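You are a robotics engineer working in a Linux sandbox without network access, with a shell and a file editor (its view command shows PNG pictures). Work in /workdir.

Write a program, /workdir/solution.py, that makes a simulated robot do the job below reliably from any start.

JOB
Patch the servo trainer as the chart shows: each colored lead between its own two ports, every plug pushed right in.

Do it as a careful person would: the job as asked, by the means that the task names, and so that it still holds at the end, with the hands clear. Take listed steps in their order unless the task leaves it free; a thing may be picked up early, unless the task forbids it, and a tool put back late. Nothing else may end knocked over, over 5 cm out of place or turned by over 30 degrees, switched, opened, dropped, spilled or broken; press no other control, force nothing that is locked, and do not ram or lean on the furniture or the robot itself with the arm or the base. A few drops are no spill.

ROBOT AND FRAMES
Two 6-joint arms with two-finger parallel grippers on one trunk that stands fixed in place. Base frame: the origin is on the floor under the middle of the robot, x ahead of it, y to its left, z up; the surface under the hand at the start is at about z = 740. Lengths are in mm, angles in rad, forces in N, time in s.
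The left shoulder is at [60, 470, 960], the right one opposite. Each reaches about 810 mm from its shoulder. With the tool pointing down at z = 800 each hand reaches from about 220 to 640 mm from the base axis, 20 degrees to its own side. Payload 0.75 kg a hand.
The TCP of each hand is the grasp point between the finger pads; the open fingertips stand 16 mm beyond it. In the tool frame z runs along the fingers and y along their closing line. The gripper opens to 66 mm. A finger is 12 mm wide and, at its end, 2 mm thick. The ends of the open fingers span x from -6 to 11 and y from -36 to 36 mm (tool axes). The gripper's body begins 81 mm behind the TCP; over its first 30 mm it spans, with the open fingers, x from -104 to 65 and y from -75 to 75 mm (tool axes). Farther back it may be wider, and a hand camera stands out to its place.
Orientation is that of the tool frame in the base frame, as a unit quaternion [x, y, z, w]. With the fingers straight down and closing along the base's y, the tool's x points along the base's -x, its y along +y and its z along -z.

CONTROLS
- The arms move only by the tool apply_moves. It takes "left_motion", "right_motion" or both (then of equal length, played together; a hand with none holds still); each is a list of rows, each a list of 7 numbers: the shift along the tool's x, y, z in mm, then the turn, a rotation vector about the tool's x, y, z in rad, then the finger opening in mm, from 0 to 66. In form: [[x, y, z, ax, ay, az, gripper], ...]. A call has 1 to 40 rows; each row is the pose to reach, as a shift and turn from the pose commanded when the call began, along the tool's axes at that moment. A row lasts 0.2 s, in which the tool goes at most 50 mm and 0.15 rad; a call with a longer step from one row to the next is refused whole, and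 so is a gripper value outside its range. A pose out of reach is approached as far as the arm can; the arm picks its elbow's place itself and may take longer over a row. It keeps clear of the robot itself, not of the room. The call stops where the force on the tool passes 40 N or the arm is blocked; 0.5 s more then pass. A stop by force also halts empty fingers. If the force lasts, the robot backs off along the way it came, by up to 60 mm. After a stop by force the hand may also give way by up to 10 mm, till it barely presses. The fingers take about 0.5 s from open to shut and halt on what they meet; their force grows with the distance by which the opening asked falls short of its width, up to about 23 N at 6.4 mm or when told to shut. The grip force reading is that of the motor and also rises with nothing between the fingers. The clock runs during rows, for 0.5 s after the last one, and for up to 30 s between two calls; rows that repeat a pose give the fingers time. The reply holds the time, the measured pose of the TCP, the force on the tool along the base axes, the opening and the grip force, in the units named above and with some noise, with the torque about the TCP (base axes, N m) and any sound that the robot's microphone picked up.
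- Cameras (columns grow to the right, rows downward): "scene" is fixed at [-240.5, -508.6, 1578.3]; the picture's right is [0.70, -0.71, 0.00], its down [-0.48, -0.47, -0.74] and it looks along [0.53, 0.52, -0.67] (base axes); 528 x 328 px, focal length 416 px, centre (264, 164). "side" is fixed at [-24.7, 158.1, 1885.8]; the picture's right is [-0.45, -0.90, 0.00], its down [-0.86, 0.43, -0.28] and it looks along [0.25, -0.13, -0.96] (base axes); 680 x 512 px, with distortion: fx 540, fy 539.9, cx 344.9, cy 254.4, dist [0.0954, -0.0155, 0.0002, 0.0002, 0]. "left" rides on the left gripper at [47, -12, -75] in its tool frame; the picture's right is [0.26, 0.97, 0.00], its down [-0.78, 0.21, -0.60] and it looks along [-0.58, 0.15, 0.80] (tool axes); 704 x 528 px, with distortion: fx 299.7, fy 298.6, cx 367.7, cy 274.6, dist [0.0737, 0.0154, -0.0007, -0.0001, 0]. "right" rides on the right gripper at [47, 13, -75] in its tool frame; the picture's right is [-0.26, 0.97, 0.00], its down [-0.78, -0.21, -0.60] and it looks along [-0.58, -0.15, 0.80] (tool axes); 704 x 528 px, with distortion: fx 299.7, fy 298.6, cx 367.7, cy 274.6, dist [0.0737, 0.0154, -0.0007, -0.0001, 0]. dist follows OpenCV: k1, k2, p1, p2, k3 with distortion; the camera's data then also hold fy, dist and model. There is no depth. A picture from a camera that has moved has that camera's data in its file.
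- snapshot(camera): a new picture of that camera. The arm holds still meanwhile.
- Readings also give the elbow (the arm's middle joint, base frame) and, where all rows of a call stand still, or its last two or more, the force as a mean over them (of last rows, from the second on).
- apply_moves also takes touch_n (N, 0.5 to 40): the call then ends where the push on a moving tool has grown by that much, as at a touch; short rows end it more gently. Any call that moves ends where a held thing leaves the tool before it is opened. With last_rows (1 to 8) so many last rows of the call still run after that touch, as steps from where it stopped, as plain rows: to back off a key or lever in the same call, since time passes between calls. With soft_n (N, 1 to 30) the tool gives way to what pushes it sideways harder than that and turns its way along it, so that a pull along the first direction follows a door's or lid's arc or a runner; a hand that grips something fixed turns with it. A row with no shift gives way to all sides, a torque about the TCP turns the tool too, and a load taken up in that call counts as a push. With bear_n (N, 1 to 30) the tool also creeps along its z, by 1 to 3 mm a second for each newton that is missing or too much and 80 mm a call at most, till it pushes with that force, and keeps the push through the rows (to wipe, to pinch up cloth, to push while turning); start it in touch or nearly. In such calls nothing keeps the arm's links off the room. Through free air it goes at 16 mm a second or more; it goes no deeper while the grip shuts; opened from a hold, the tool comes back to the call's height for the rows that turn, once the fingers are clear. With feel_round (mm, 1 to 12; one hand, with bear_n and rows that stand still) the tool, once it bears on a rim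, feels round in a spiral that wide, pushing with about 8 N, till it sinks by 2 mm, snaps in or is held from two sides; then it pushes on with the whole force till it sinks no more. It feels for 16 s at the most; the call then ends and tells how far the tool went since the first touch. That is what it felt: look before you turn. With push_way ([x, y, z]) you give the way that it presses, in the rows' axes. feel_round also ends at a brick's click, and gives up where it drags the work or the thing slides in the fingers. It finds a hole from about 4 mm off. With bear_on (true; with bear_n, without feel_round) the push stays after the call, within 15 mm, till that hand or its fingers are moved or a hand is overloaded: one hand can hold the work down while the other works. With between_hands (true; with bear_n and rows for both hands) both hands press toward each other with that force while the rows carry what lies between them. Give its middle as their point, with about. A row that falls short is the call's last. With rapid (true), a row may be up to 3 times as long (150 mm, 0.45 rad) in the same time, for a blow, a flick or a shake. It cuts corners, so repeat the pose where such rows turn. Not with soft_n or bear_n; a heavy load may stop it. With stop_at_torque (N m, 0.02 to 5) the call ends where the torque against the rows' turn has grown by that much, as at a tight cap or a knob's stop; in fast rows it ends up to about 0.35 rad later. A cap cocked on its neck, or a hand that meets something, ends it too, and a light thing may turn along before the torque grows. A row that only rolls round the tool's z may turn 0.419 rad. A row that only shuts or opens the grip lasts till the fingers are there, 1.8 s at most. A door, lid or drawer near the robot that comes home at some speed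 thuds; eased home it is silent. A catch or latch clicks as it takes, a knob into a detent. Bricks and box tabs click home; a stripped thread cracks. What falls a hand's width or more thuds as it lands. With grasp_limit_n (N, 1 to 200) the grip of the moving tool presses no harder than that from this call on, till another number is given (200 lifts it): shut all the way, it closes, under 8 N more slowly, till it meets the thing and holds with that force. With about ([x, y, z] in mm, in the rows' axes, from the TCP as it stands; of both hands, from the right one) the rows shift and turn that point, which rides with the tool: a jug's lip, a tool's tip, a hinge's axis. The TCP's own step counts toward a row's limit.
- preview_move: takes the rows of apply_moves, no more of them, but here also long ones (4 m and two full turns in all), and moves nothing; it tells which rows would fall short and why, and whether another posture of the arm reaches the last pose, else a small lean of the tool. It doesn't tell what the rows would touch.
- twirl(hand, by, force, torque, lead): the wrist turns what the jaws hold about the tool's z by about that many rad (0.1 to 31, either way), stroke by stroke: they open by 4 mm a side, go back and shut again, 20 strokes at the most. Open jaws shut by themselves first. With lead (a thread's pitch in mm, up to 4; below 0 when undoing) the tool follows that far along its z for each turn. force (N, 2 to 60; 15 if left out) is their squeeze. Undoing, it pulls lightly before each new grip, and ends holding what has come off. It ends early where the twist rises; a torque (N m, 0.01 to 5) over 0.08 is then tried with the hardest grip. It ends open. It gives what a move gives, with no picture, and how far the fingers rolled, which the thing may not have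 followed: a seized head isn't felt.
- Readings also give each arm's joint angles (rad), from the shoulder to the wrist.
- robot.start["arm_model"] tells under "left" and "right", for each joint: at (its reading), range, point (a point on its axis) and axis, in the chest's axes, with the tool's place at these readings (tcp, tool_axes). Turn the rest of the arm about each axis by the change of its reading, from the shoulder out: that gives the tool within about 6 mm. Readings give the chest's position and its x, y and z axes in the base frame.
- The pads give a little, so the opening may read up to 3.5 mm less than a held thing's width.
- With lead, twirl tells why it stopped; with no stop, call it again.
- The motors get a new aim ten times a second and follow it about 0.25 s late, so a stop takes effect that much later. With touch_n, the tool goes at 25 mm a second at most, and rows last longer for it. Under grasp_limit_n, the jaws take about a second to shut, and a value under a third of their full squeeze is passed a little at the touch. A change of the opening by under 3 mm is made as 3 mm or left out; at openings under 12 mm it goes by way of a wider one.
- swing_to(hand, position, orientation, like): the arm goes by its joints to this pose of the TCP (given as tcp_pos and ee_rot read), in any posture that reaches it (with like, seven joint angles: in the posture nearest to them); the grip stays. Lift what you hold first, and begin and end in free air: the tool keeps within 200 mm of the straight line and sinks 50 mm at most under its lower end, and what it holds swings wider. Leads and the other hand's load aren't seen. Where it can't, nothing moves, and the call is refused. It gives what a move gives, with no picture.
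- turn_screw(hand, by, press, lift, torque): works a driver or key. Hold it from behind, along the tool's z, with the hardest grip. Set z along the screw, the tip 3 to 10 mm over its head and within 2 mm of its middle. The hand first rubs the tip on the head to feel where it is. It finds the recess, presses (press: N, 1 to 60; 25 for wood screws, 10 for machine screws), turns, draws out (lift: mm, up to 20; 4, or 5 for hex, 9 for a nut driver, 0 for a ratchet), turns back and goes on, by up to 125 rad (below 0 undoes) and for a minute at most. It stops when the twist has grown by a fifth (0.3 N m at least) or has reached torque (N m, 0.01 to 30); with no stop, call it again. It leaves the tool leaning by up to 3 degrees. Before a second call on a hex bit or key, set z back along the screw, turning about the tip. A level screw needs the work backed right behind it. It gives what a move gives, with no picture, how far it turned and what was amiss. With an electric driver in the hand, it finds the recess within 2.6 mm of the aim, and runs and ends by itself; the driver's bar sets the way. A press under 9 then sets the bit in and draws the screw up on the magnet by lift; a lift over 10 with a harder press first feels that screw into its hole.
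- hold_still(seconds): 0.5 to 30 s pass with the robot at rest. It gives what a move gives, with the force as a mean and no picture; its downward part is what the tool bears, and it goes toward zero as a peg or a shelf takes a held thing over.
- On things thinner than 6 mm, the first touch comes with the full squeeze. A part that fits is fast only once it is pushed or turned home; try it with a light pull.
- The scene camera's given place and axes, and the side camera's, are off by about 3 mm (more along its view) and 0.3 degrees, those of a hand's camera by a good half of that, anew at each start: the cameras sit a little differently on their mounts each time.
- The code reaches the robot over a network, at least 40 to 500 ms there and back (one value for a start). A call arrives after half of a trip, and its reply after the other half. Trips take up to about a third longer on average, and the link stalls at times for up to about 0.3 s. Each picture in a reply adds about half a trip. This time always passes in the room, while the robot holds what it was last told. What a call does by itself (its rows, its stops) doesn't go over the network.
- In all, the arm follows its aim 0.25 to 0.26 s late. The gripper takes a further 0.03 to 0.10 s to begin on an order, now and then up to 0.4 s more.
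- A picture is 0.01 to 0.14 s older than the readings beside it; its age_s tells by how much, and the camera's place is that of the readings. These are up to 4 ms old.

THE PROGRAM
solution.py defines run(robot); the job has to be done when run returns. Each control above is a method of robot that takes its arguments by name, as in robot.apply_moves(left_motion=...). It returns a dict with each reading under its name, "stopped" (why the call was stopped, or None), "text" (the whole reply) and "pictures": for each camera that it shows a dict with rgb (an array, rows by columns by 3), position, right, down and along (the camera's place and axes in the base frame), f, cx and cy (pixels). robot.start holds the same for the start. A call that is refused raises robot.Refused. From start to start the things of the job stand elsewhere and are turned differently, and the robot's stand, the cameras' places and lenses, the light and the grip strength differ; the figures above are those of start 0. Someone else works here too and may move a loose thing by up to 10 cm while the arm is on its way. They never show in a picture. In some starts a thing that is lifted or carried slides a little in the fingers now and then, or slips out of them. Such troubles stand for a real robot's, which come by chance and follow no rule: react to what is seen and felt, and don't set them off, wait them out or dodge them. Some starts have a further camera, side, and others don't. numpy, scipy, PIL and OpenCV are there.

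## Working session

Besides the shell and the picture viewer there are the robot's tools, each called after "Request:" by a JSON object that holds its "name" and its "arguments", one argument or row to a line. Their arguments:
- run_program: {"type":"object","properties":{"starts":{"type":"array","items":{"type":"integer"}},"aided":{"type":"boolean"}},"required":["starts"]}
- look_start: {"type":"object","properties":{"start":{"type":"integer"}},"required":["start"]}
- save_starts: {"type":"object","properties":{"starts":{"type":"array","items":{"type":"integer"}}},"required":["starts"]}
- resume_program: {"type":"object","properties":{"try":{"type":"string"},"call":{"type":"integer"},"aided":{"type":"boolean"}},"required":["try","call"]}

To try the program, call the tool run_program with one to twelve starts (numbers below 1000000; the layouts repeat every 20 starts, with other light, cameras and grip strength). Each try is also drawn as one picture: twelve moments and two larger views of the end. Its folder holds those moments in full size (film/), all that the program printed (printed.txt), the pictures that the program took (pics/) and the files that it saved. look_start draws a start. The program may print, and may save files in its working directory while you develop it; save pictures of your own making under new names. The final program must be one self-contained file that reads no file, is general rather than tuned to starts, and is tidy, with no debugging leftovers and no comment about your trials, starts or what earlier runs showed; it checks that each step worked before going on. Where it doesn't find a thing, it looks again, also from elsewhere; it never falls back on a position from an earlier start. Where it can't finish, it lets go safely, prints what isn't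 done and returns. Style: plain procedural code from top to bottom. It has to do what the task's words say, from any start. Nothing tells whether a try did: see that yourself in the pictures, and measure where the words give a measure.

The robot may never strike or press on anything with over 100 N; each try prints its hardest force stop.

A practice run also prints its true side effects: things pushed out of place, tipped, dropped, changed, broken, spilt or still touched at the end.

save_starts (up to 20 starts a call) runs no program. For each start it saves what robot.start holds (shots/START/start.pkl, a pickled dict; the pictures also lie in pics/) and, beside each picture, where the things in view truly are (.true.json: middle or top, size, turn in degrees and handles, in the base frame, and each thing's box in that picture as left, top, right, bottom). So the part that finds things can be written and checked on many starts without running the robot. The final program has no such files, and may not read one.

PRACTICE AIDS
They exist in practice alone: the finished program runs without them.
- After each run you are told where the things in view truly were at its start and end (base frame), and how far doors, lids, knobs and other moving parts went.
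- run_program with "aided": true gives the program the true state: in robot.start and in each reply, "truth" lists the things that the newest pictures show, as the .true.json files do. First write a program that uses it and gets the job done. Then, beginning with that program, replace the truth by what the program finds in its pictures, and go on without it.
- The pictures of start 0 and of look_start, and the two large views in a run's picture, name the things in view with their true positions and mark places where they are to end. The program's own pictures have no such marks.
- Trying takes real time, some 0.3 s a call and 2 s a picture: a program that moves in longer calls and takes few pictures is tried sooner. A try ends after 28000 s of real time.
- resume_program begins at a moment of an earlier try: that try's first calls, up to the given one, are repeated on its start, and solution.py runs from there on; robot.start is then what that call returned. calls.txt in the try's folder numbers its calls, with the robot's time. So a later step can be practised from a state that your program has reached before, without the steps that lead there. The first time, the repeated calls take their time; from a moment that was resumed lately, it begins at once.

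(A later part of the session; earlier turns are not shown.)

```bash
cd /workdir && cat src/k_main.py src/dev.py; cat x.py; cat mk.sh; ls runs | tail -5; cat runs/022_start67/log.txt | cut -c1-330 | tail -70
```

```text
# ---------------------------------------------------------------- the job

def forget_lead(color):
    S["lying"] = [plug for plug in S["lying"] if plug["color"] != color]
    S["cords"][color][:], S["phantoms"][color] = 0, []
    S["sought"].discard(color)


def do_job(job):
    """Take one plug to its port, or to a better place, and look at what that changed."""
    color, port = job["plug"]["color"], job["port"]
    place = local(job["plug"]["pose"])[:2, 3]
    say("JOB", color, where(job["plug"]["pose"]), "->", port, job["hand"], job["grasp"]["name"], round(job["cost"], 1), job["direct"], job["aside"], job["lane"])  #D
    if not hover(job):
        S["setbacks"].append(color)
        S["tried"].append((color, job["grasp"]["name"]))
        return place
    hand = job["hand"]
    if not pick_up(job):
        say("pick failed")  #D
        S["setbacks"].append(color)
        S["tried"].append((color, job["grasp"]["name"]))
        let_go(hand)
    elif job["direct"] and not job["aside"] and plug_in(job):
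        S["plugged"][port] = color
        let_go(hand)
        if port not in S["snapped"]:
            press_home(port)
        place = job.get("end", (-130, PORT_Y[port]))
    else:
        S["setbacks"] += [color] * (job["direct"] and not job["aside"])
        S["tried"].append((color, job["grasp"]["name"]))
        place = lay_down(job)
    forget_lead(color)
    return place


def found_in_port(color):
    """Whether a plug that is missing from the table sits in one of its ports."""
    for port in free_ports(color):
        S["plugged"][port] = color
        press_home(port)
        if port in S["plugged"]:
            return True
    return False


def check_all():
    """Look along the ports and push in whatever is not right in; again after any push."""
    for _ in range(3):
        view, pushes, S["home"] = None, len(S["pushes"]), set()
        for port in sorted(S["plugged"]):
            if view and is_home(port, seated_depth(view, socket_in(view, port), S["plugged"][port])):
                S["home"].add(port)
            else:
                view = press_home(port)
        if len(S["pushes"]) == pushes:
            break


def patch():
    """Plug in all that can be reached, check it, and search again while something is left to do."""
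    for _ in range(3):
        for _ in range(40):
            job = next_job()
            plan = next_tug(job is None)
            if plan:
                if not (plan["lost"] and found_in_port(plan["color"])):
                    tug(plan)
                forget_lead(plan["color"])
                place = plan["end"]
            elif job:
                place = do_job(job)
            else:
                break
            if len(S["plugged"]) < len(PORT_Y):
                note_table(look_at((place[0], place[1], 0), 330))
                search_table(place)
        check_all()
        if len(S["home"]) == len(PORT_Y):
            return
        S["sought"] = set()
        search_table((-130, 0), everywhere=len(S["plugged"]) < len(PORT_Y))


def run(robot):
    S.update({"robot": robot, "aim known": None, "plugged": {}, "snapped": set(), "home": set(), "lying": [],
              "sought": set(), "tried": [], "setbacks": [], "pushes": [],
              "tugs": {color: [] for color in COLORS}, "phantoms": {color: [] for color in COLORS},
              "cords": {color: np.zeros(MAP_X.shape, np.float32) for color in COLORS}})
    S["robot"] = wrap_robot(robot)  #D
    if not get_bearings(robot.start):
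        print("Not done: the trainer was not found, so nothing is patched.")
        return
    S["wiring"] = read_chart()
    if S["wiring"]:
        search_table((-230, 400), everywhere=True)
        patch()
    for hand in HANDS:
        park(hand)
    if not S["wiring"]:
        print("Not done: the chart could not be read, so nothing is patched.")
        return
    undone = [f"{color} in port {port + 1}" for color in COLORS for port in S["wiring"][color] if port not in S["home"]]
    print("Not done: " + ", ".join(undone) + "." if undone else "All twelve plugs are right in.")

import pickle,time as _time
np.set_printoptions(suppress=True,linewidth=200,precision=1)
LOG=[];CAP=1650
class Cap(Exception): pass
_f=open('log.txt','w')
def say(*a):
    print(f"[{S.get('calls',0)} v{len(VIEWS)-1}]",*a,file=_f);_f.flush()
def wrap_robot(robot):
    class W: pass
    w=W();w.Refused=robot.Refused;w.start=robot.start
    def mk(n):
        def f(**k):
            if S.get('calls',0)>CAP: raise Cap()
            r=getattr(robot,n)(**k);S['calls']=S.get('calls',0)+1;S['t']=r.get('time',S.get('t',0))
            LOG.append((n,k,{a:b for a,b in r.items() if a!='pictures'}))
            if 'thud' in str(r.get('heard','')): say('THUD',r['heard'])
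            if r.get('stopped') or 'short' in r['text']: say('STOP',r['stopped'],[l for l in r['text'].split('\n') if not l.startswith(('left_','right_','chest','time','left j','right j','stop'))])
            return r
        return f
    for n in ('apply_moves','snapshot','swing_to','hold_still','preview_move'): setattr(w,n,mk(n))
    return w
VIEWS=[]
_look=look
def look(hand):
    v=_look(hand);VIEWS.append({**{k:x for k,x in v.items() if k not in('rgb','gray','clear')},'jpg':None,'call':S['calls'],'held':S[hand].get('held'),'plugged':dict(S['plugged'])});say('look',len(VIEWS)-1,hand[0]) if False else None;return v
_check_grip=check_grip
def true_plug(color,near):
    t=[x for x in LOG[-1][2].get('truth',[]) if x['name']==color+' plug']
    return min(t,key=lambda x:np.linalg.norm(np.array(x['centre'])-near)) if t else None
def check_grip(view,color,*a):
    ok=_check_grip(view,color,*a);hand=view['hand'];P=true_pose(hand,view['q'])@S[hand]['held'];c=carry(P,[10,0,0])
    t=true_plug(color,c)
    if t:
        tr=S['trainer'][:3,3];F=shift(470 if tr[0]<495 else 520,round((tr[1]-10)/50)*50+10,740);L=local(P)
        say('   TRUTH centre est-true',carry(L,[10,0,0])-carry(inv(F),t['centre']),'true',carry(inv(F),t['centre']),'tilt',t.get('tilt'),'yaw',t.get('yaw'),t.get('foot_top_z'),'est pitch',round(np.degrees(np.arcsin(L[2,0])),1),'head',round(heading(L),1))
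    return ok
def dump():
    pickle.dump((LOG,VIEWS,state()),open('log.pkl','wb'))
def resume(robot,path):
    S.update(pickle.load(open('/workdir/runs/'+path+'/log.pkl','rb'))[2]);S['robot']=wrap_robot(robot)
def extra(r): return [l for l in r['text'].split('\n') if not l.startswith(('left_','right_','chest','time','left j','right j'))]

def state(): return {**{k:v for k,v in S.items() if k!='robot'},'lying':[{**p,'view':None} for p in S['lying']]}
def where(p):T=local(p);return f"({T[0,3]:.0f},{T[1,3]:.0f},{T[2,3]:.1f},{heading(T):.0f})"
def brief(f): return f"h{f['hits']} s{f['share']:.2f} e{f['ends']} r{f['rear']} p{f['pin']} t{f['tip']}"
STATES={}
_next_job=next_job
def next_job():
    import copy;st=state();st['cords']={c:(m*255).astype(np.uint8) for c,m in st['cords'].items()};STATES[S['calls']]=zlib.compress(pickle.dumps(st),1);return _next_job()
import zlib
_run=run
def run(robot):
    try: _run(robot)
    except Cap: say('CAP')
    finally: dump();pickle.dump(STATES,open('states.pkl','wb'));say('END',S.get('t'),sorted(S['home']),'cpu',round(_time.process_time()),'MB',__import__('resource').getrusage(0).ru_maxrss//1000)
def resume(robot,path,call):
    S.update(pickle.loads(zlib.decompress(pickle.load(open('/workdir/runs/'+path+'/states.pkl','rb'))[call])));S['robot']=wrap_robot(robot)
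    S['cords']={c:m.astype(np.float32)/255 for c,m in S['cords'].items()};S.setdefault('tugs',{c:[] for c in COLORS});S['calls']=call
def truth(tag):
    r=S['robot'].snapshot(camera='side' if 'side' in S['robot'].start['pictures'] else 'scene')
    say(tag,[(t['name'][:3],t['centre']) for t in r.get('truth',[]) if 'plug' in t['name']])
def run(robot):
    try:
        S.update(pickle.load(open('/workdir/runs/020_start67/log.pkl','rb'))[2]);S['robot']=wrap_robot(robot);S['calls']=881
        _ih=is_home
        S['pushes']=[6]*4;globals()['is_home']=lambda p,d:len(S['pushes'])>4
        press_home(6);globals()['is_home']=_ih
        truth('T2');S['lying']=[];note_table(look_at((-130,0,0),330));search_table((-130,0))
        j=next_job()
        if j: do_job(j)
        park('left');park('right');truth('T3')
    finally: dump()
#!/bin/bash
cd /workdir; cat src/[a-k]_*.py src/dev.py $1 > solution.py; python3 -m py_compile solution.py && wc -l solution.py
020_start74
020_start75
020_start76
021_start67
022_start67
[884 v0] socket 306 0.84 [ 0.1 -0.2 -0.4]
[884 v0] seated blue 28.8 h45 s0.96 e23 r8 p11 t4
[884 v0] PULL OUT 6
[900 v0] creep  0:18.1,-0.1,0.8/10 3:18.2,-0.0,0.8/11 6:18.6,0.0,0.8/15 9:19.6,0.2,0.5/15 9:21.2,-0.0,0.6/15 9:22.8,0.1,0.5/16 9:23.8,-0.0,0.4/16 9:24.3,0.4,-0.7/9 12:24.3,0.5,-1.0/17 15:34.6,0.6,-1.0/12 11:52.4,4.1,-8.2/7
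[900 v0] creep  
[900 v0] creep  
[900 v0] creep  
[902 v0] lay down at (-135,-120,8.0,0)
[910 v0] T2 [('red', [463.0, 408.0, 787.0]), ('red', [463.0, 337.0, 787.0]), ('yel', [463.0, 247.0, 787.0]), ('yel', [462.0, 178.0, 787.0]), ('blu', [350.0, 6.0, 748.0]), ('blu', [461.0, 17.0, 787.0]), ('bla', [463.0, -98.0, 787.0]), ('bla', [463.0, -28.0, 787.0]), ('gre', [463.0, 132.0, 787.0]), ('gre', [462.0, -142.0, 787.0])]
[912 v1] search done; missing set()
[912 v1] JOB blue (-130,-103,7.0,-12) -> 6 left (-3, 25, 0, 0) 1.7 True False -107.0
[914 v2] hover (-128,-102,5.6,-11) h44 s0.96 e20 r5 p8 t0 ((-3, 25, 0, 0), np.float32(2.6)) True
[919 v2] grip [ 0.1 -0.4  0.7] 14.1 [-4.   8.7  3.8]
[923 v3] grip check 25.4 14.1 [-1.9  0.   2. ] 2 tip [-2.   0.   0.8]
[923 v3]    TRUTH centre est-true [-1.  -0.   0.5] true [-99. -22.  75.] tilt 90 yaw -90.0 [806.0, 825.0] est pitch -1.8 head -0.1
[926 v4] grip check 29.8 14.1 [0.  0.  0.3] 1 tip [ 0.   0.  -0.1]
[926 v4]    TRUTH centre est-true [-0.7  0.   0.5] true [-52. -22.  48.] tilt 91 yaw -90.0 [778.0, 798.0] est pitch -1.1 head -0.0
[926 v4] ring 21 [0.  0.3 0.1] -0.0
[935 v4] creep  0:-1.6,0.4,1.0/2 0:-1.1,-0.5,0.4/7 3:0.7,0.5,0.7/8 3:1.4,0.0,-0.3/8 6:5.7,1.1,1.2/7 2:7.6,0.7,1.1/7
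[953 v4] creep  0:8.3,0.3,0.6/7 0:8.6,-0.3,0.3/6 3:9.8,0.0,0.5/9 3:10.7,0.2,0.7/11 3:11.2,0.2,0.6/11 6:15.1,0.1,0.5/11 2:15.5,0.1,0.5/7 5:18.2,-0.1,0.4/8 5:18.2,-0.1,-0.2/15 8:18.5,0.0,-0.4/12 11:18.4,0.5,-0.3/17 14:19.5,0.7,-0.1/22 14:19.9,0.6,-0.1/23 17:25.7,1.1,0.9/20 13:27.4,0.3,-0.7/24 13:27.8,0.3,-0.9/26 16:28.3,0.2,-0.9/2
[955 v5] swung? -2.7
[955 v5] seated blue 30.9 h15 s0.65 e12 r3 p3 t0
[961 v6] socket 309 0.83 [ 0.1 -0.3  0.1]
[961 v6] seated blue 26.7 h37 s0.79 e17 r8 p10 t3
[983 v6] STOP stopped in row 2 (left hand): the force on the tool passed its limit at 40 N (the readings are from after the stop); the commanded pose is now the measured one []
[983 v6] creep  0:-43.1,-0.1,-0.4/4 0:-42.2,-0.6,-0.2/6 0:-41.0,-0.3,-0.2/6 0:-39.7,-0.3,-1.1/8 0:-38.7,-0.2,-0.9/3 0:-38.7,-0.3,-0.9/7 3:-38.1,-0.1,-0.4/10 6:-37.8,0.1,-0.5/14 9:-37.5,-0.1,-1.2/16 12:-37.4,0.1,-0.8/13 15:-37.2,0.4,-0.0/17 18:-37.0,1.2,0.2/28 21:-36.3,0.4,-0.2/28 21:-36.2,0.4,-0.4/28 24:-36.0,0.5,-0.4/35 24:-35.
[989 v7] socket 311 0.82 [0.1 0.  0.2]
[989 v7] seated blue 26.9 h38 s0.79 e18 r8 p11 t4
[1007 v7] creep  0:-41.9,0.1,-1.0/6 0:-40.4,-0.3,-0.1/5 0:-39.8,-0.8,0.2/7 3:-38.2,-0.3,0.1/11 3:-36.4,-0.1,0.0/11 3:-36.2,-0.5,-0.2/15 6:-35.9,-0.3,-0.3/14 9:-35.1,-0.0,-0.5/20 9:-34.9,-0.1,-0.6/19 12:-34.6,0.2,-0.7/17 15:-33.5,0.4,-0.5/22 15:-33.0,0.6,0.3/23 18:-30.6,0.8,0.8/24
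[1012 v8] socket 315 0.83 [ 0.1 -0.   0.1]
[1012 v8] seated blue 26.6 h37 s0.79 e18 r8 p11 t5
[1032 v8] STOP stopped in row 2 (left hand): the force on the tool passed its limit at 40 N (the readings are from after the stop); the commanded pose is now the measured one []
[1032 v8] creep  0:-41.6,-0.0,-0.5/4 0:-40.5,-0.7,-1.0/6 0:-39.9,-0.6,-1.2/6 3:-39.2,0.2,-1.6/8 3:-38.4,0.4,-0.7/6 3:-38.4,-0.1,-0.7/10 6:-38.3,0.1,-0.4/4 9:-37.8,0.0,-0.6/14 12:-37.6,1.0,-0.0/13 15:-37.6,1.1,0.1/16 18:-36.9,1.2,-0.4/28 21:-36.5,0.6,-1.0/30 24:-36.2,0.6,-0.4/29 27:-36.2,0.7,0.1/31 30:-37.1,-0.4,-1.5/-2
[1038 v9] socket 299 0.85 [0.2 0.2 0.1]
[1038 v9] seated blue 26.9 h33 s0.87 e11 r1 p8 t0
[1047 v9] STOP stopped in row 2 (left hand): the held thing left the tool; the commanded pose is now the measured one []
[1047 v9] creep  0:-40.7,-0.7,-0.9/5 0:-38.7,-0.8,-0.5/5 0:-38.3,-0.9,-1.1/6 3:-38.4,-0.4,-1.1/2
[1049 v9] STOP stopped in row 1 (left hand): the held thing left the tool; the commanded pose is now the measured one []
[1054 v10] socket 282 0.78 [-0.1 -0.4 -0.1]
[1054 v10] seated blue 26.4 h37 s0.77 e19 r9 p3 t0
[1054 v10] PULL OUT 6
[1064 v11] socket 298 0.82 [ 0.  -0.2  0.3]
[1064 v11] seated blue 26.8 h29 s0.83 e10 r0 p2 t0
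[1082 v11] STOP stopped in row 2 (left hand): the force on the tool passed its limit at 40 N (the readings are from after the stop); the commanded pose is now the measured one []
[1082 v11] creep  0:-40.8,-0.5,-0.5/2 3:-39.5,0.7,-0.1/7 3:-38.0,1.0,0.3/9 3:-38.1,-0.1,-0.1/11 6:-37.9,-0.1,-0.1/14 9:-37.7,-0.0,-0.1/19 12:-37.4,-0.0,-0.1/18 15:-37.3,0.1,-0.1/26 18:-36.9,0.8,-0.1/28 21:-36.6,0.3,-0.2/29 24:-36.5,0.4,-0.2/33 24:-36.4,0.4,-0.3/31 27:-36.9,-0.7,-0.7/1
[1089 v11] T3 [('red', [463.0, 408.0, 787.0]), ('red', [463.0, 337.0, 787.0]), ('yel', [463.0, 247.0, 787.0]), ('yel', [462.0, 178.0, 787.0]), ('blu', [459.0, 87.0, 787.0]), ('blu', [461.0, 18.0, 787.0]), ('bla', [463.0, -98.0, 787.0]), ('bla', [463.0, -28.0, 787.0]), ('gre', [463.0, 132.0, 787.0]), ('gre', [462.0, -142.0, 787.0
```

```bash
cd /workdir && cat src/a_base.py src/b_arm.py
```

```text
"""Patch the servo trainer as its chart shows.

Lengths are in mm, angles in rad unless a name says degrees. A pose is a 4 x 4 matrix.
The trainer's frame has its origin on the table under the middle of the row of ports,
x into the ports and z up. A plug's frame has its origin in the middle of its body and
x along its pin.
"""
import itertools

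import cv2
import numpy as np
from scipy import ndimage
from scipy.optimize import least_squares
from scipy.sparse.csgraph import dijkstra
from scipy.spatial.transform import Rotation

HANDS = ("left", "right")
OTHER = {"left": "right", "right": "left"}
SIDE = {"left": 1.0, "right": -1.0}
JOINTS = [0, 1, 3, 4, 5, 6]
TABLE_Z = 740.0

PORT_Y = 297.5 - np.cumsum([0, 70, 45, 45, 70, 45, 45, 70, 45, 70, 45, 45])
MODULES = ((0, 0), (1, 3), (4, 6), (7, 8), (9, 11))
PORT_Z = 47.0
RING_R = 8.6
PANEL_HALF = 31.05
PANEL_Z = (4.2, 80.7)
LABEL_X = (4.95, 54.5)
BOX_SIZE = (100.0, 331.0, 85.2)

S = {}


# ---------------------------------------------------------------- geometry

def pose(rot=None, pos=None):
    out = np.eye(4)
    if rot is not None:
        out[:3, :3] = rot
    if pos is not None:
        out[:3, 3] = pos
    return out


def shift(x=0.0, y=0.0, z=0.0):
    return pose(pos=[x, y, z])


def turn(axis, degrees):
    return pose(Rotation.from_euler(axis, degrees, degrees=True).as_matrix())


def twist(v):
    return pose(Rotation.from_rotvec(v[3:6]).as_matrix(), v[:3])


def untwist(t):
    return np.r_[t[:3, 3], Rotation.from_matrix(t[:3, :3]).as_rotvec()]


def inv(t):
    return pose(t[:3, :3].T, -t[:3, :3].T @ t[:3, 3])


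def carry(t, points):
    return np.asarray(points, float) @ t[:3, :3].T + t[:3, 3]


def blend(a, b, u):
    rot = Rotation.from_matrix(a[:3, :3].T @ b[:3, :3]).as_rotvec()
    return pose(a[:3, :3] @ Rotation.from_rotvec(u * rot).as_matrix(), a[:3, 3] + u * (b[:3, 3] - a[:3, 3]))


def apart(a, b):
    return np.linalg.norm(a[:3, 3] - b[:3, 3])


def heading(t):
    return np.degrees(np.arctan2(t[1, 0], t[0, 0]))


def levelled(t):
    return pose(pos=t[:3, 3]) @ turn("z", heading(t))


def wrap(degrees):
    return (degrees + 180.0) % 360.0 - 180.0


def tool_at(pos, yaw=0.0, tilt=0.0, roll=0.0):
    """The tool over pos, facing yaw, its fingers tilted forward from straight down."""
    return pose(pos=pos) @ turn("z", yaw) @ turn("x", roll) @ turn("y", 180.0 - tilt)


# ---------------------------------------------------------------- cameras

def make_view(picture):
    axes = np.array([picture["right"], picture["down"], picture["along"]], float).T
    rgb = np.asarray(picture["rgb"]).astype(np.float32)
    return {"rgb": rgb, "gray": cv2.GaussianBlur(rgb.mean(2), (0, 0), 0.7),
            "pose": pose(Rotation.from_matrix(axes).as_matrix(), picture["position"]),
            "f": np.array([picture["f"], picture.get("fy", picture["f"])], float),
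            "c": np.array([picture["cx"], picture["cy"]], float),
            "dist": np.array(picture.get("dist", np.zeros(5)), float)}


def pixels(view, cam_points):
    """Pixels of points given in the camera's frame; far outside for those not in front."""
    depth = np.maximum(cam_points[..., 2], 1e-3)
    x = np.clip(cam_points[..., 0] / depth, -2.0, 2.0)
    y = np.clip(cam_points[..., 1] / depth, -2.0, 2.0)
    k1, k2, p1, p2, k3 = view["dist"]
    r = x * x + y * y
    gain = np.maximum(1 + r * (k1 + r * (k2 + r * k3)), 0.7)
    u = x * gain + 2 * p1 * x * y + p2 * (r + 2 * x * x)
    v = y * gain + 2 * p2 * x * y + p1 * (r + 2 * y * y)
    return np.stack([u, v], -1) * view["f"] + view["c"]


def project(view, points):
    return pixels(view, carry(inv(view["pose"]), points))


def cam_rays(view, uv):
    matrix = np.array([[view["f"][0], 0, view["c"][0]], [0, view["f"][1], view["c"][1]], [0, 0, 1]])
    flat = cv2.undistortPoints(np.asarray(uv, float).reshape(-1, 1, 2), matrix, view["dist"]).reshape(-1, 2)
    return np.c_[flat, np.ones(len(flat))]


def sample(image, uv, outside=np.nan):
    uv = np.asarray(uv, np.float32)
    flat = uv.reshape(-1, 2)
    count = len(flat)
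    flat = np.pad(flat, ((0, 1024 - count % 1024), (0, 0))).reshape(-1, 1024, 2)
    got = cv2.remap(image, flat, None, cv2.INTER_LINEAR, borderValue=(outside,) * 4)
    return got.reshape((-1,) + image.shape[2:])[:count].reshape(uv.shape[:-1] + image.shape[2:])


def edge_search(image, uv, normals, span):
    """The steepest rise of image along each normal: offset, steepness, level and validity."""
    steps = np.arange(-span - 0.5, span + 0.6, 0.5)
    profile = sample(image, uv[:, None] + steps[None, :, None] * normals[:, None])
    ok = np.isfinite(profile).all(1)
    profile = np.nan_to_num(profile)
    slope = profile[:, 2:] - profile[:, :-2]
    rows = np.arange(len(uv))
    best = np.clip(slope.argmax(1), 1, slope.shape[1] - 2)
    before, peak, after = slope[rows, best - 1], slope[rows, best], slope[rows, best + 1]
    offset = steps[1:-1][best] + 0.25 * (before - after) / np.minimum(before - 2 * peak + after, -1e-6)
    return offset, peak, profile[rows, best + 1], ok & (peak >= before) & (peak >= after)


# ---------------------------------------------------------------- the arms

STIFFNESS = np.array([150e3, 200e3, 260e3, 65e3, 190e3, 30e3])


def about_z(angle):
    c, s = np.cos(angle), np.sin(angle)
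    return np.array([[c, -s, 0], [s, c, 0], [0, 0, 1]])


def about_y(angle):
    c, s = np.cos(angle), np.sin(angle)
    return np.array([[c, 0, s], [0, 1, 0], [-s, 0, c]])


def set_up_arm(hand, start):
    model = start["arm_model"][hand]
    points = np.array(model["point"], float)[JOINTS]
    at = np.array(model["at"], float)[JOINTS]
    way = np.sign(model["axis"][0][2])
    read = read_pose(hand, start)
    S[hand] = {"shoulder": points[1] + start["chest position"],
               "signs": np.array([way, 1, 1, way, 1, way]),
               "upper": (about_z(way * at[0]) @ about_y(at[1])).T @ (points[2] - points[1]) * [1, 0, 1],
               "fore": np.linalg.norm(points[4] - points[2]),
               "hand": np.linalg.norm(model["tcp"] - points[4]),
               "range": np.array(model["range"], float)[JOINTS],
               "mount": inv(read) @ make_view(start["pictures"][hand])["pose"],
               "errors": np.zeros(12), "aim": read, "way": np.zeros(6), "grip": 66.0}
    S[hand]["nominal mount"] = S[hand]["mount"]


def read_pose(hand, reply):
    return pose(Rotation.from_quat(reply[hand + "_ee_rot"]).as_matrix(), reply[hand + "_tcp_pos"])


def arm_chain(hand, q):
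    """The tool's pose by the motors' readings q, with each joint's axis and a point on it."""
    arm = S[hand]
    a = q * arm["signs"]
    upper = about_z(a[0]) @ about_y(a[1])
    fore = upper @ about_y(a[2]) @ about_z(a[3])
    rot = fore @ about_y(a[4]) @ about_z(a[5])
    elbow = arm["shoulder"] + upper @ arm["upper"]
    wrist = elbow + fore[:, 2] * arm["fore"]
    axes = np.array([[0, 0, 1], upper[:, 1], upper[:, 1], fore[:, 2], fore[:, 1], rot[:, 2]]) * arm["signs"][:, None]
    points = np.array([arm["shoulder"], arm["shoulder"], elbow, wrist, wrist, wrist])
    return pose(rot, wrist + rot[:, 2] * arm["hand"]), axes, points


def motor_pose(hand, q):
    return arm_chain(hand, q)[0]


def motor_joints(hand, tool):
    """The elbow-up posture that gives this pose by the motors' readings, or None."""
    arm = S[hand]
    reach = tool[:3, 3] - tool[:3, 2] * arm["hand"] - arm["shoulder"]
    upper, span = np.linalg.norm(arm["upper"]), np.linalg.norm(reach)
    bend = (span ** 2 - upper ** 2 - arm["fore"] ** 2) / (2 * upper * arm["fore"])
    if abs(bend) > 1:
        return None
    bend, kink = np.arccos(bend), np.arctan2(arm["upper"][0], arm["upper"][2])
    base = np.arctan2(reach[1], reach[0])
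    lean = np.arccos(reach[2] / span) - np.arctan2(arm["fore"] * np.sin(bend), upper + arm["fore"] * np.cos(bend))
    rest = (about_z(base) @ about_y(lean + bend)).T @ tool[:3, :3]
    return arm["signs"] * [base, lean - kink, bend + kink, np.arctan2(rest[1, 2], rest[0, 2]),
                           np.arccos(np.clip(rest[2, 2], -1, 1)), np.arctan2(rest[2, 1], -rest[2, 0])]


def true_pose(hand, q, errors=None):
    errors = S[hand]["errors"] if errors is None else errors
    return motor_pose(hand, q + errors[:6]) @ twist(errors[6:])


def joints_for(hand, tool):
    errors = S[hand]["errors"]
    q = motor_joints(hand, tool @ inv(twist(errors[6:])))
    return None if q is None else q - errors[:6]


def hand_pose(hand):
    return true_pose(hand, S[hand]["q"])


def posture(hand, tool):
    """The joints for this true pose if they keep off their limits and singular postures, else None."""
    q = joints_for(hand, tool)
    low, high = S[hand]["range"].T
    if q is None or (q < low + 0.08).any() or (q > high - 0.08).any() or q[2] < 0.75 or abs(q[3]) > 2.0 or q[4] < 0.3:
        return None
    return q


def strain(q):
    """How awkward a posture is: stretched, with a straight wrist, or rolled to the limit."""
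    return 6 * max(1.25 - q[2], 0) + 8 * max(0.55 - q[4], 0) + 4 * max(abs(q[5]) - 2.7, 0)


def jacobian(hand, q):
    tool, axes, points = arm_chain(hand, q)
    return np.cross(axes, tool[:3, 3] - points).T


def take_readings(reply):
    for hand in HANDS:
        arm = S[hand]
        coarse = np.array(reply[hand + "_joint angles"], float)[JOINTS]
        fine = motor_joints(hand, read_pose(hand, reply))
        arm["q"] = fine if fine is not None and np.abs(fine - coarse).max() < 0.01 else coarse
        arm["force"] = np.array(reply[hand + "_ft_force"], float)
        arm["opening"] = reply[hand + "_opening"]
    S["heard"] = str(reply.get("heard", ""))
    return reply


def drag(hand, q, way):
    """How far each motor's aim has to lead its joint to move it this way against friction and weight."""
    tool, _, points = arm_chain(hand, q)
    shoulder_arm, elbow_arm = np.linalg.norm((0.7 * points[3] + 0.3 * tool[:3, 3] - points[1:3])[:, :2], axis=1)
    low = -np.array([0.001, 0.018 + 5.4e-5 * shoulder_arm, 0.002 + 4e-5 * elbow_arm, 0.004, 0.004, 0.003])
    high = np.array([0.001, -0.003, 0.003, 0.004, 0.004, 0.003])
    return (high + low) / 2 + way * (high - low) / 2


def swing(hand, q):
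    """Go by the joints; this also makes the motors' aim known."""
    arm = S[hand]
    aim = motor_pose(hand, q + drag(hand, q, 0))
    like = np.zeros(7)
    like[JOINTS] = q
    try:
        reply = S["robot"].swing_to(hand=hand, position=aim[:3, 3].tolist(), like=like.tolist(),
                                    orientation=Rotation.from_matrix(aim[:3, :3]).as_quat().tolist())
    except S["robot"].Refused as refusal:
        say("swing refused", refusal)  #D
        return False
    take_readings(reply)
    arm["way"], arm["aim"] = np.zeros(6), motor_pose(hand, arm["q"]) if reply["stopped"] else aim
    S["aim known"] = None if reply["stopped"] else hand
    return not reply["stopped"]


def play(hand, aims, grip):
    """Send the motors' aims, a pose for each row; False if the arm was stopped or fell short."""
    arm = S[hand]
    for first in range(0, len(aims), 40):
        back, part = inv(arm["aim"]), aims[first:first + 40]
        rows = [untwist(back @ aim).tolist() + [float(grip)] for aim in part]
        try:
            reply = take_readings(S["robot"].apply_moves(**{hand + "_motion": rows}))
        except S["robot"].Refused as refusal:
            say("rows refused", refusal)  #D
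            return False
        arm["aim"], arm["grip"] = part[-1], grip
        if reply["stopped"] or "short" in reply["text"]:
            arm["aim"], S["aim known"] = motor_pose(hand, arm["q"]), None
            return False
    return True


def follow(hand, postures, grip=None, rest=1, push=(0, 0, 0), origin=None):
    """Lead the joints through these postures, each motor's aim ahead by its drag and by the push wanted."""
    arm = S[hand]
    if any(q is None for q in postures):
        say("follow: out of reach")  #D
        return False
    if S["aim known"] != hand:
        swing(hand, arm["q"])
    aims, before = [], arm["q"] if origin is None else origin
    for q in postures:
        moving = np.abs(q - before) > 7e-4
        arm["way"], before = np.where(moving, np.sign(q - before), arm["way"]), np.where(moving, q, before)
        aim = motor_pose(hand, q + drag(hand, q, arm["way"]) + jacobian(hand, q).T @ push / STIFFNESS)
        aims += line(aims[-1] if aims else arm["aim"], aim, 48, 0.14)
    return play(hand, aims + aims[-1:] * rest, arm["grip"] if grip is None else grip)


def line(start, goal, step, angle=0.1):
    change = untwist(inv(start) @ goal)
    count = int(max(np.linalg.norm(change[:3]) / step, np.linalg.norm(change[3:]) / angle)) + 1
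    return [blend(start, goal, (k + 1) / count) for k in range(count)]


def go(hand, goal, step=10, **options):
    """Move the tool straight to a true pose nearby."""
    return follow(hand, [joints_for(hand, tool) for tool in line(hand_pose(hand), goal, step)], **options)


def steer(hand, goals, step=8):
    """Move through true poses, each time making up for the miss at the one before; the lead it took, or None."""
    lead = np.zeros(3)
    for goal in goals:
        if not go(hand, pose(pos=lead) @ goal, step):
            return None
        lead = np.clip(lead + 0.7 * (goal[:3, 3] - hand_pose(hand)[:3, 3]), -2.5, 2.5)
    return lead


def relax(hand):
    """Stop pushing: each motor aims at the place where its joint is."""
    S[hand]["way"] = np.zeros(6)
    follow(hand, [S[hand]["q"]])


def set_grip(hand, opening):
    if S["aim known"] != hand:
        swing(hand, S[hand]["q"])
    play(hand, [S[hand]["aim"]] * 4, opening)
    return S[hand]["opening"]


def look(hand):
    """A picture of the hand's camera, placed where that camera truly is."""
    arm = S[hand]
    view = make_view(S["robot"].snapshot(camera=hand)["pictures"][hand])
    q = motor_joints(hand, view["pose"] @ inv(arm["nominal mount"]))
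    if q is not None and np.abs(q - arm["q"]).max() < 0.1:
        arm["q"] = q
    view.update(hand=hand, q=arm["q"], opening=arm["opening"])
    return place_view(view)


def place_view(view):
    view["pose"] = true_pose(view["hand"], view["q"]) @ S[view["hand"]]["mount"]
    view["clear"] = clear_of_fingers(view)
    return view
```

```bash
cd /workdir && cat sh.py; python3 sh.py 022_start67 '4,5,6,9,10,11' 2; grep -n "^10[5-6]" runs/022_start67/calls.txt | cut -c1-200 | head -30
```

```text
exec(open('off.py').read())
LOG,V=load(sys.argv[1]);ks=eval(sys.argv[2]);n=int(sys.argv[3]) if len(sys.argv)>3 else 3
ims=[]
for k in ks:
    im=u8(get(V,k)['rgb'],.7).copy();cv2.putText(im,f"{k%len(V)} {V[k]['hand'][0]} c{V[k]['call']}",(5,25),0,.8,(255,0,255),2);ims.append(im)
w=min(704,1600//n);mont(ims,n,'v/a.png',(w,w*3//4))
105:105 218.5 s apply_moves
106:106 219.6 s apply_moves
1050:1050 1590.2 s swing_to
1051:1051 1591.9 s apply_moves
1052:1052 1593.3 s apply_moves
1053:1053 1596.1 s apply_moves
1054:1054 1596.2 s snapshot
1055:1055 1599.2 s apply_moves
1056:1056 1600.5 s apply_moves
1057:1057 1601.5 s apply_moves
1058:1058 1602.6 s apply_moves
1059:1059 1603.7 s apply_moves
1060:1060 1605.2 s apply_moves
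1061:1061 1606.6 s apply_moves
1062:1062 1607.7 s apply_moves
1063:1063 1609.2 s apply_moves
1064:1064 1609.4 s snapshot
1065:1065 1612.4 s apply_moves
1066:1066 1613.7 s apply_moves
1067:1067 1614.8 s apply_moves
1068:1068 1615.9 s apply_moves
1069:1069 1617.5 s apply_moves
```

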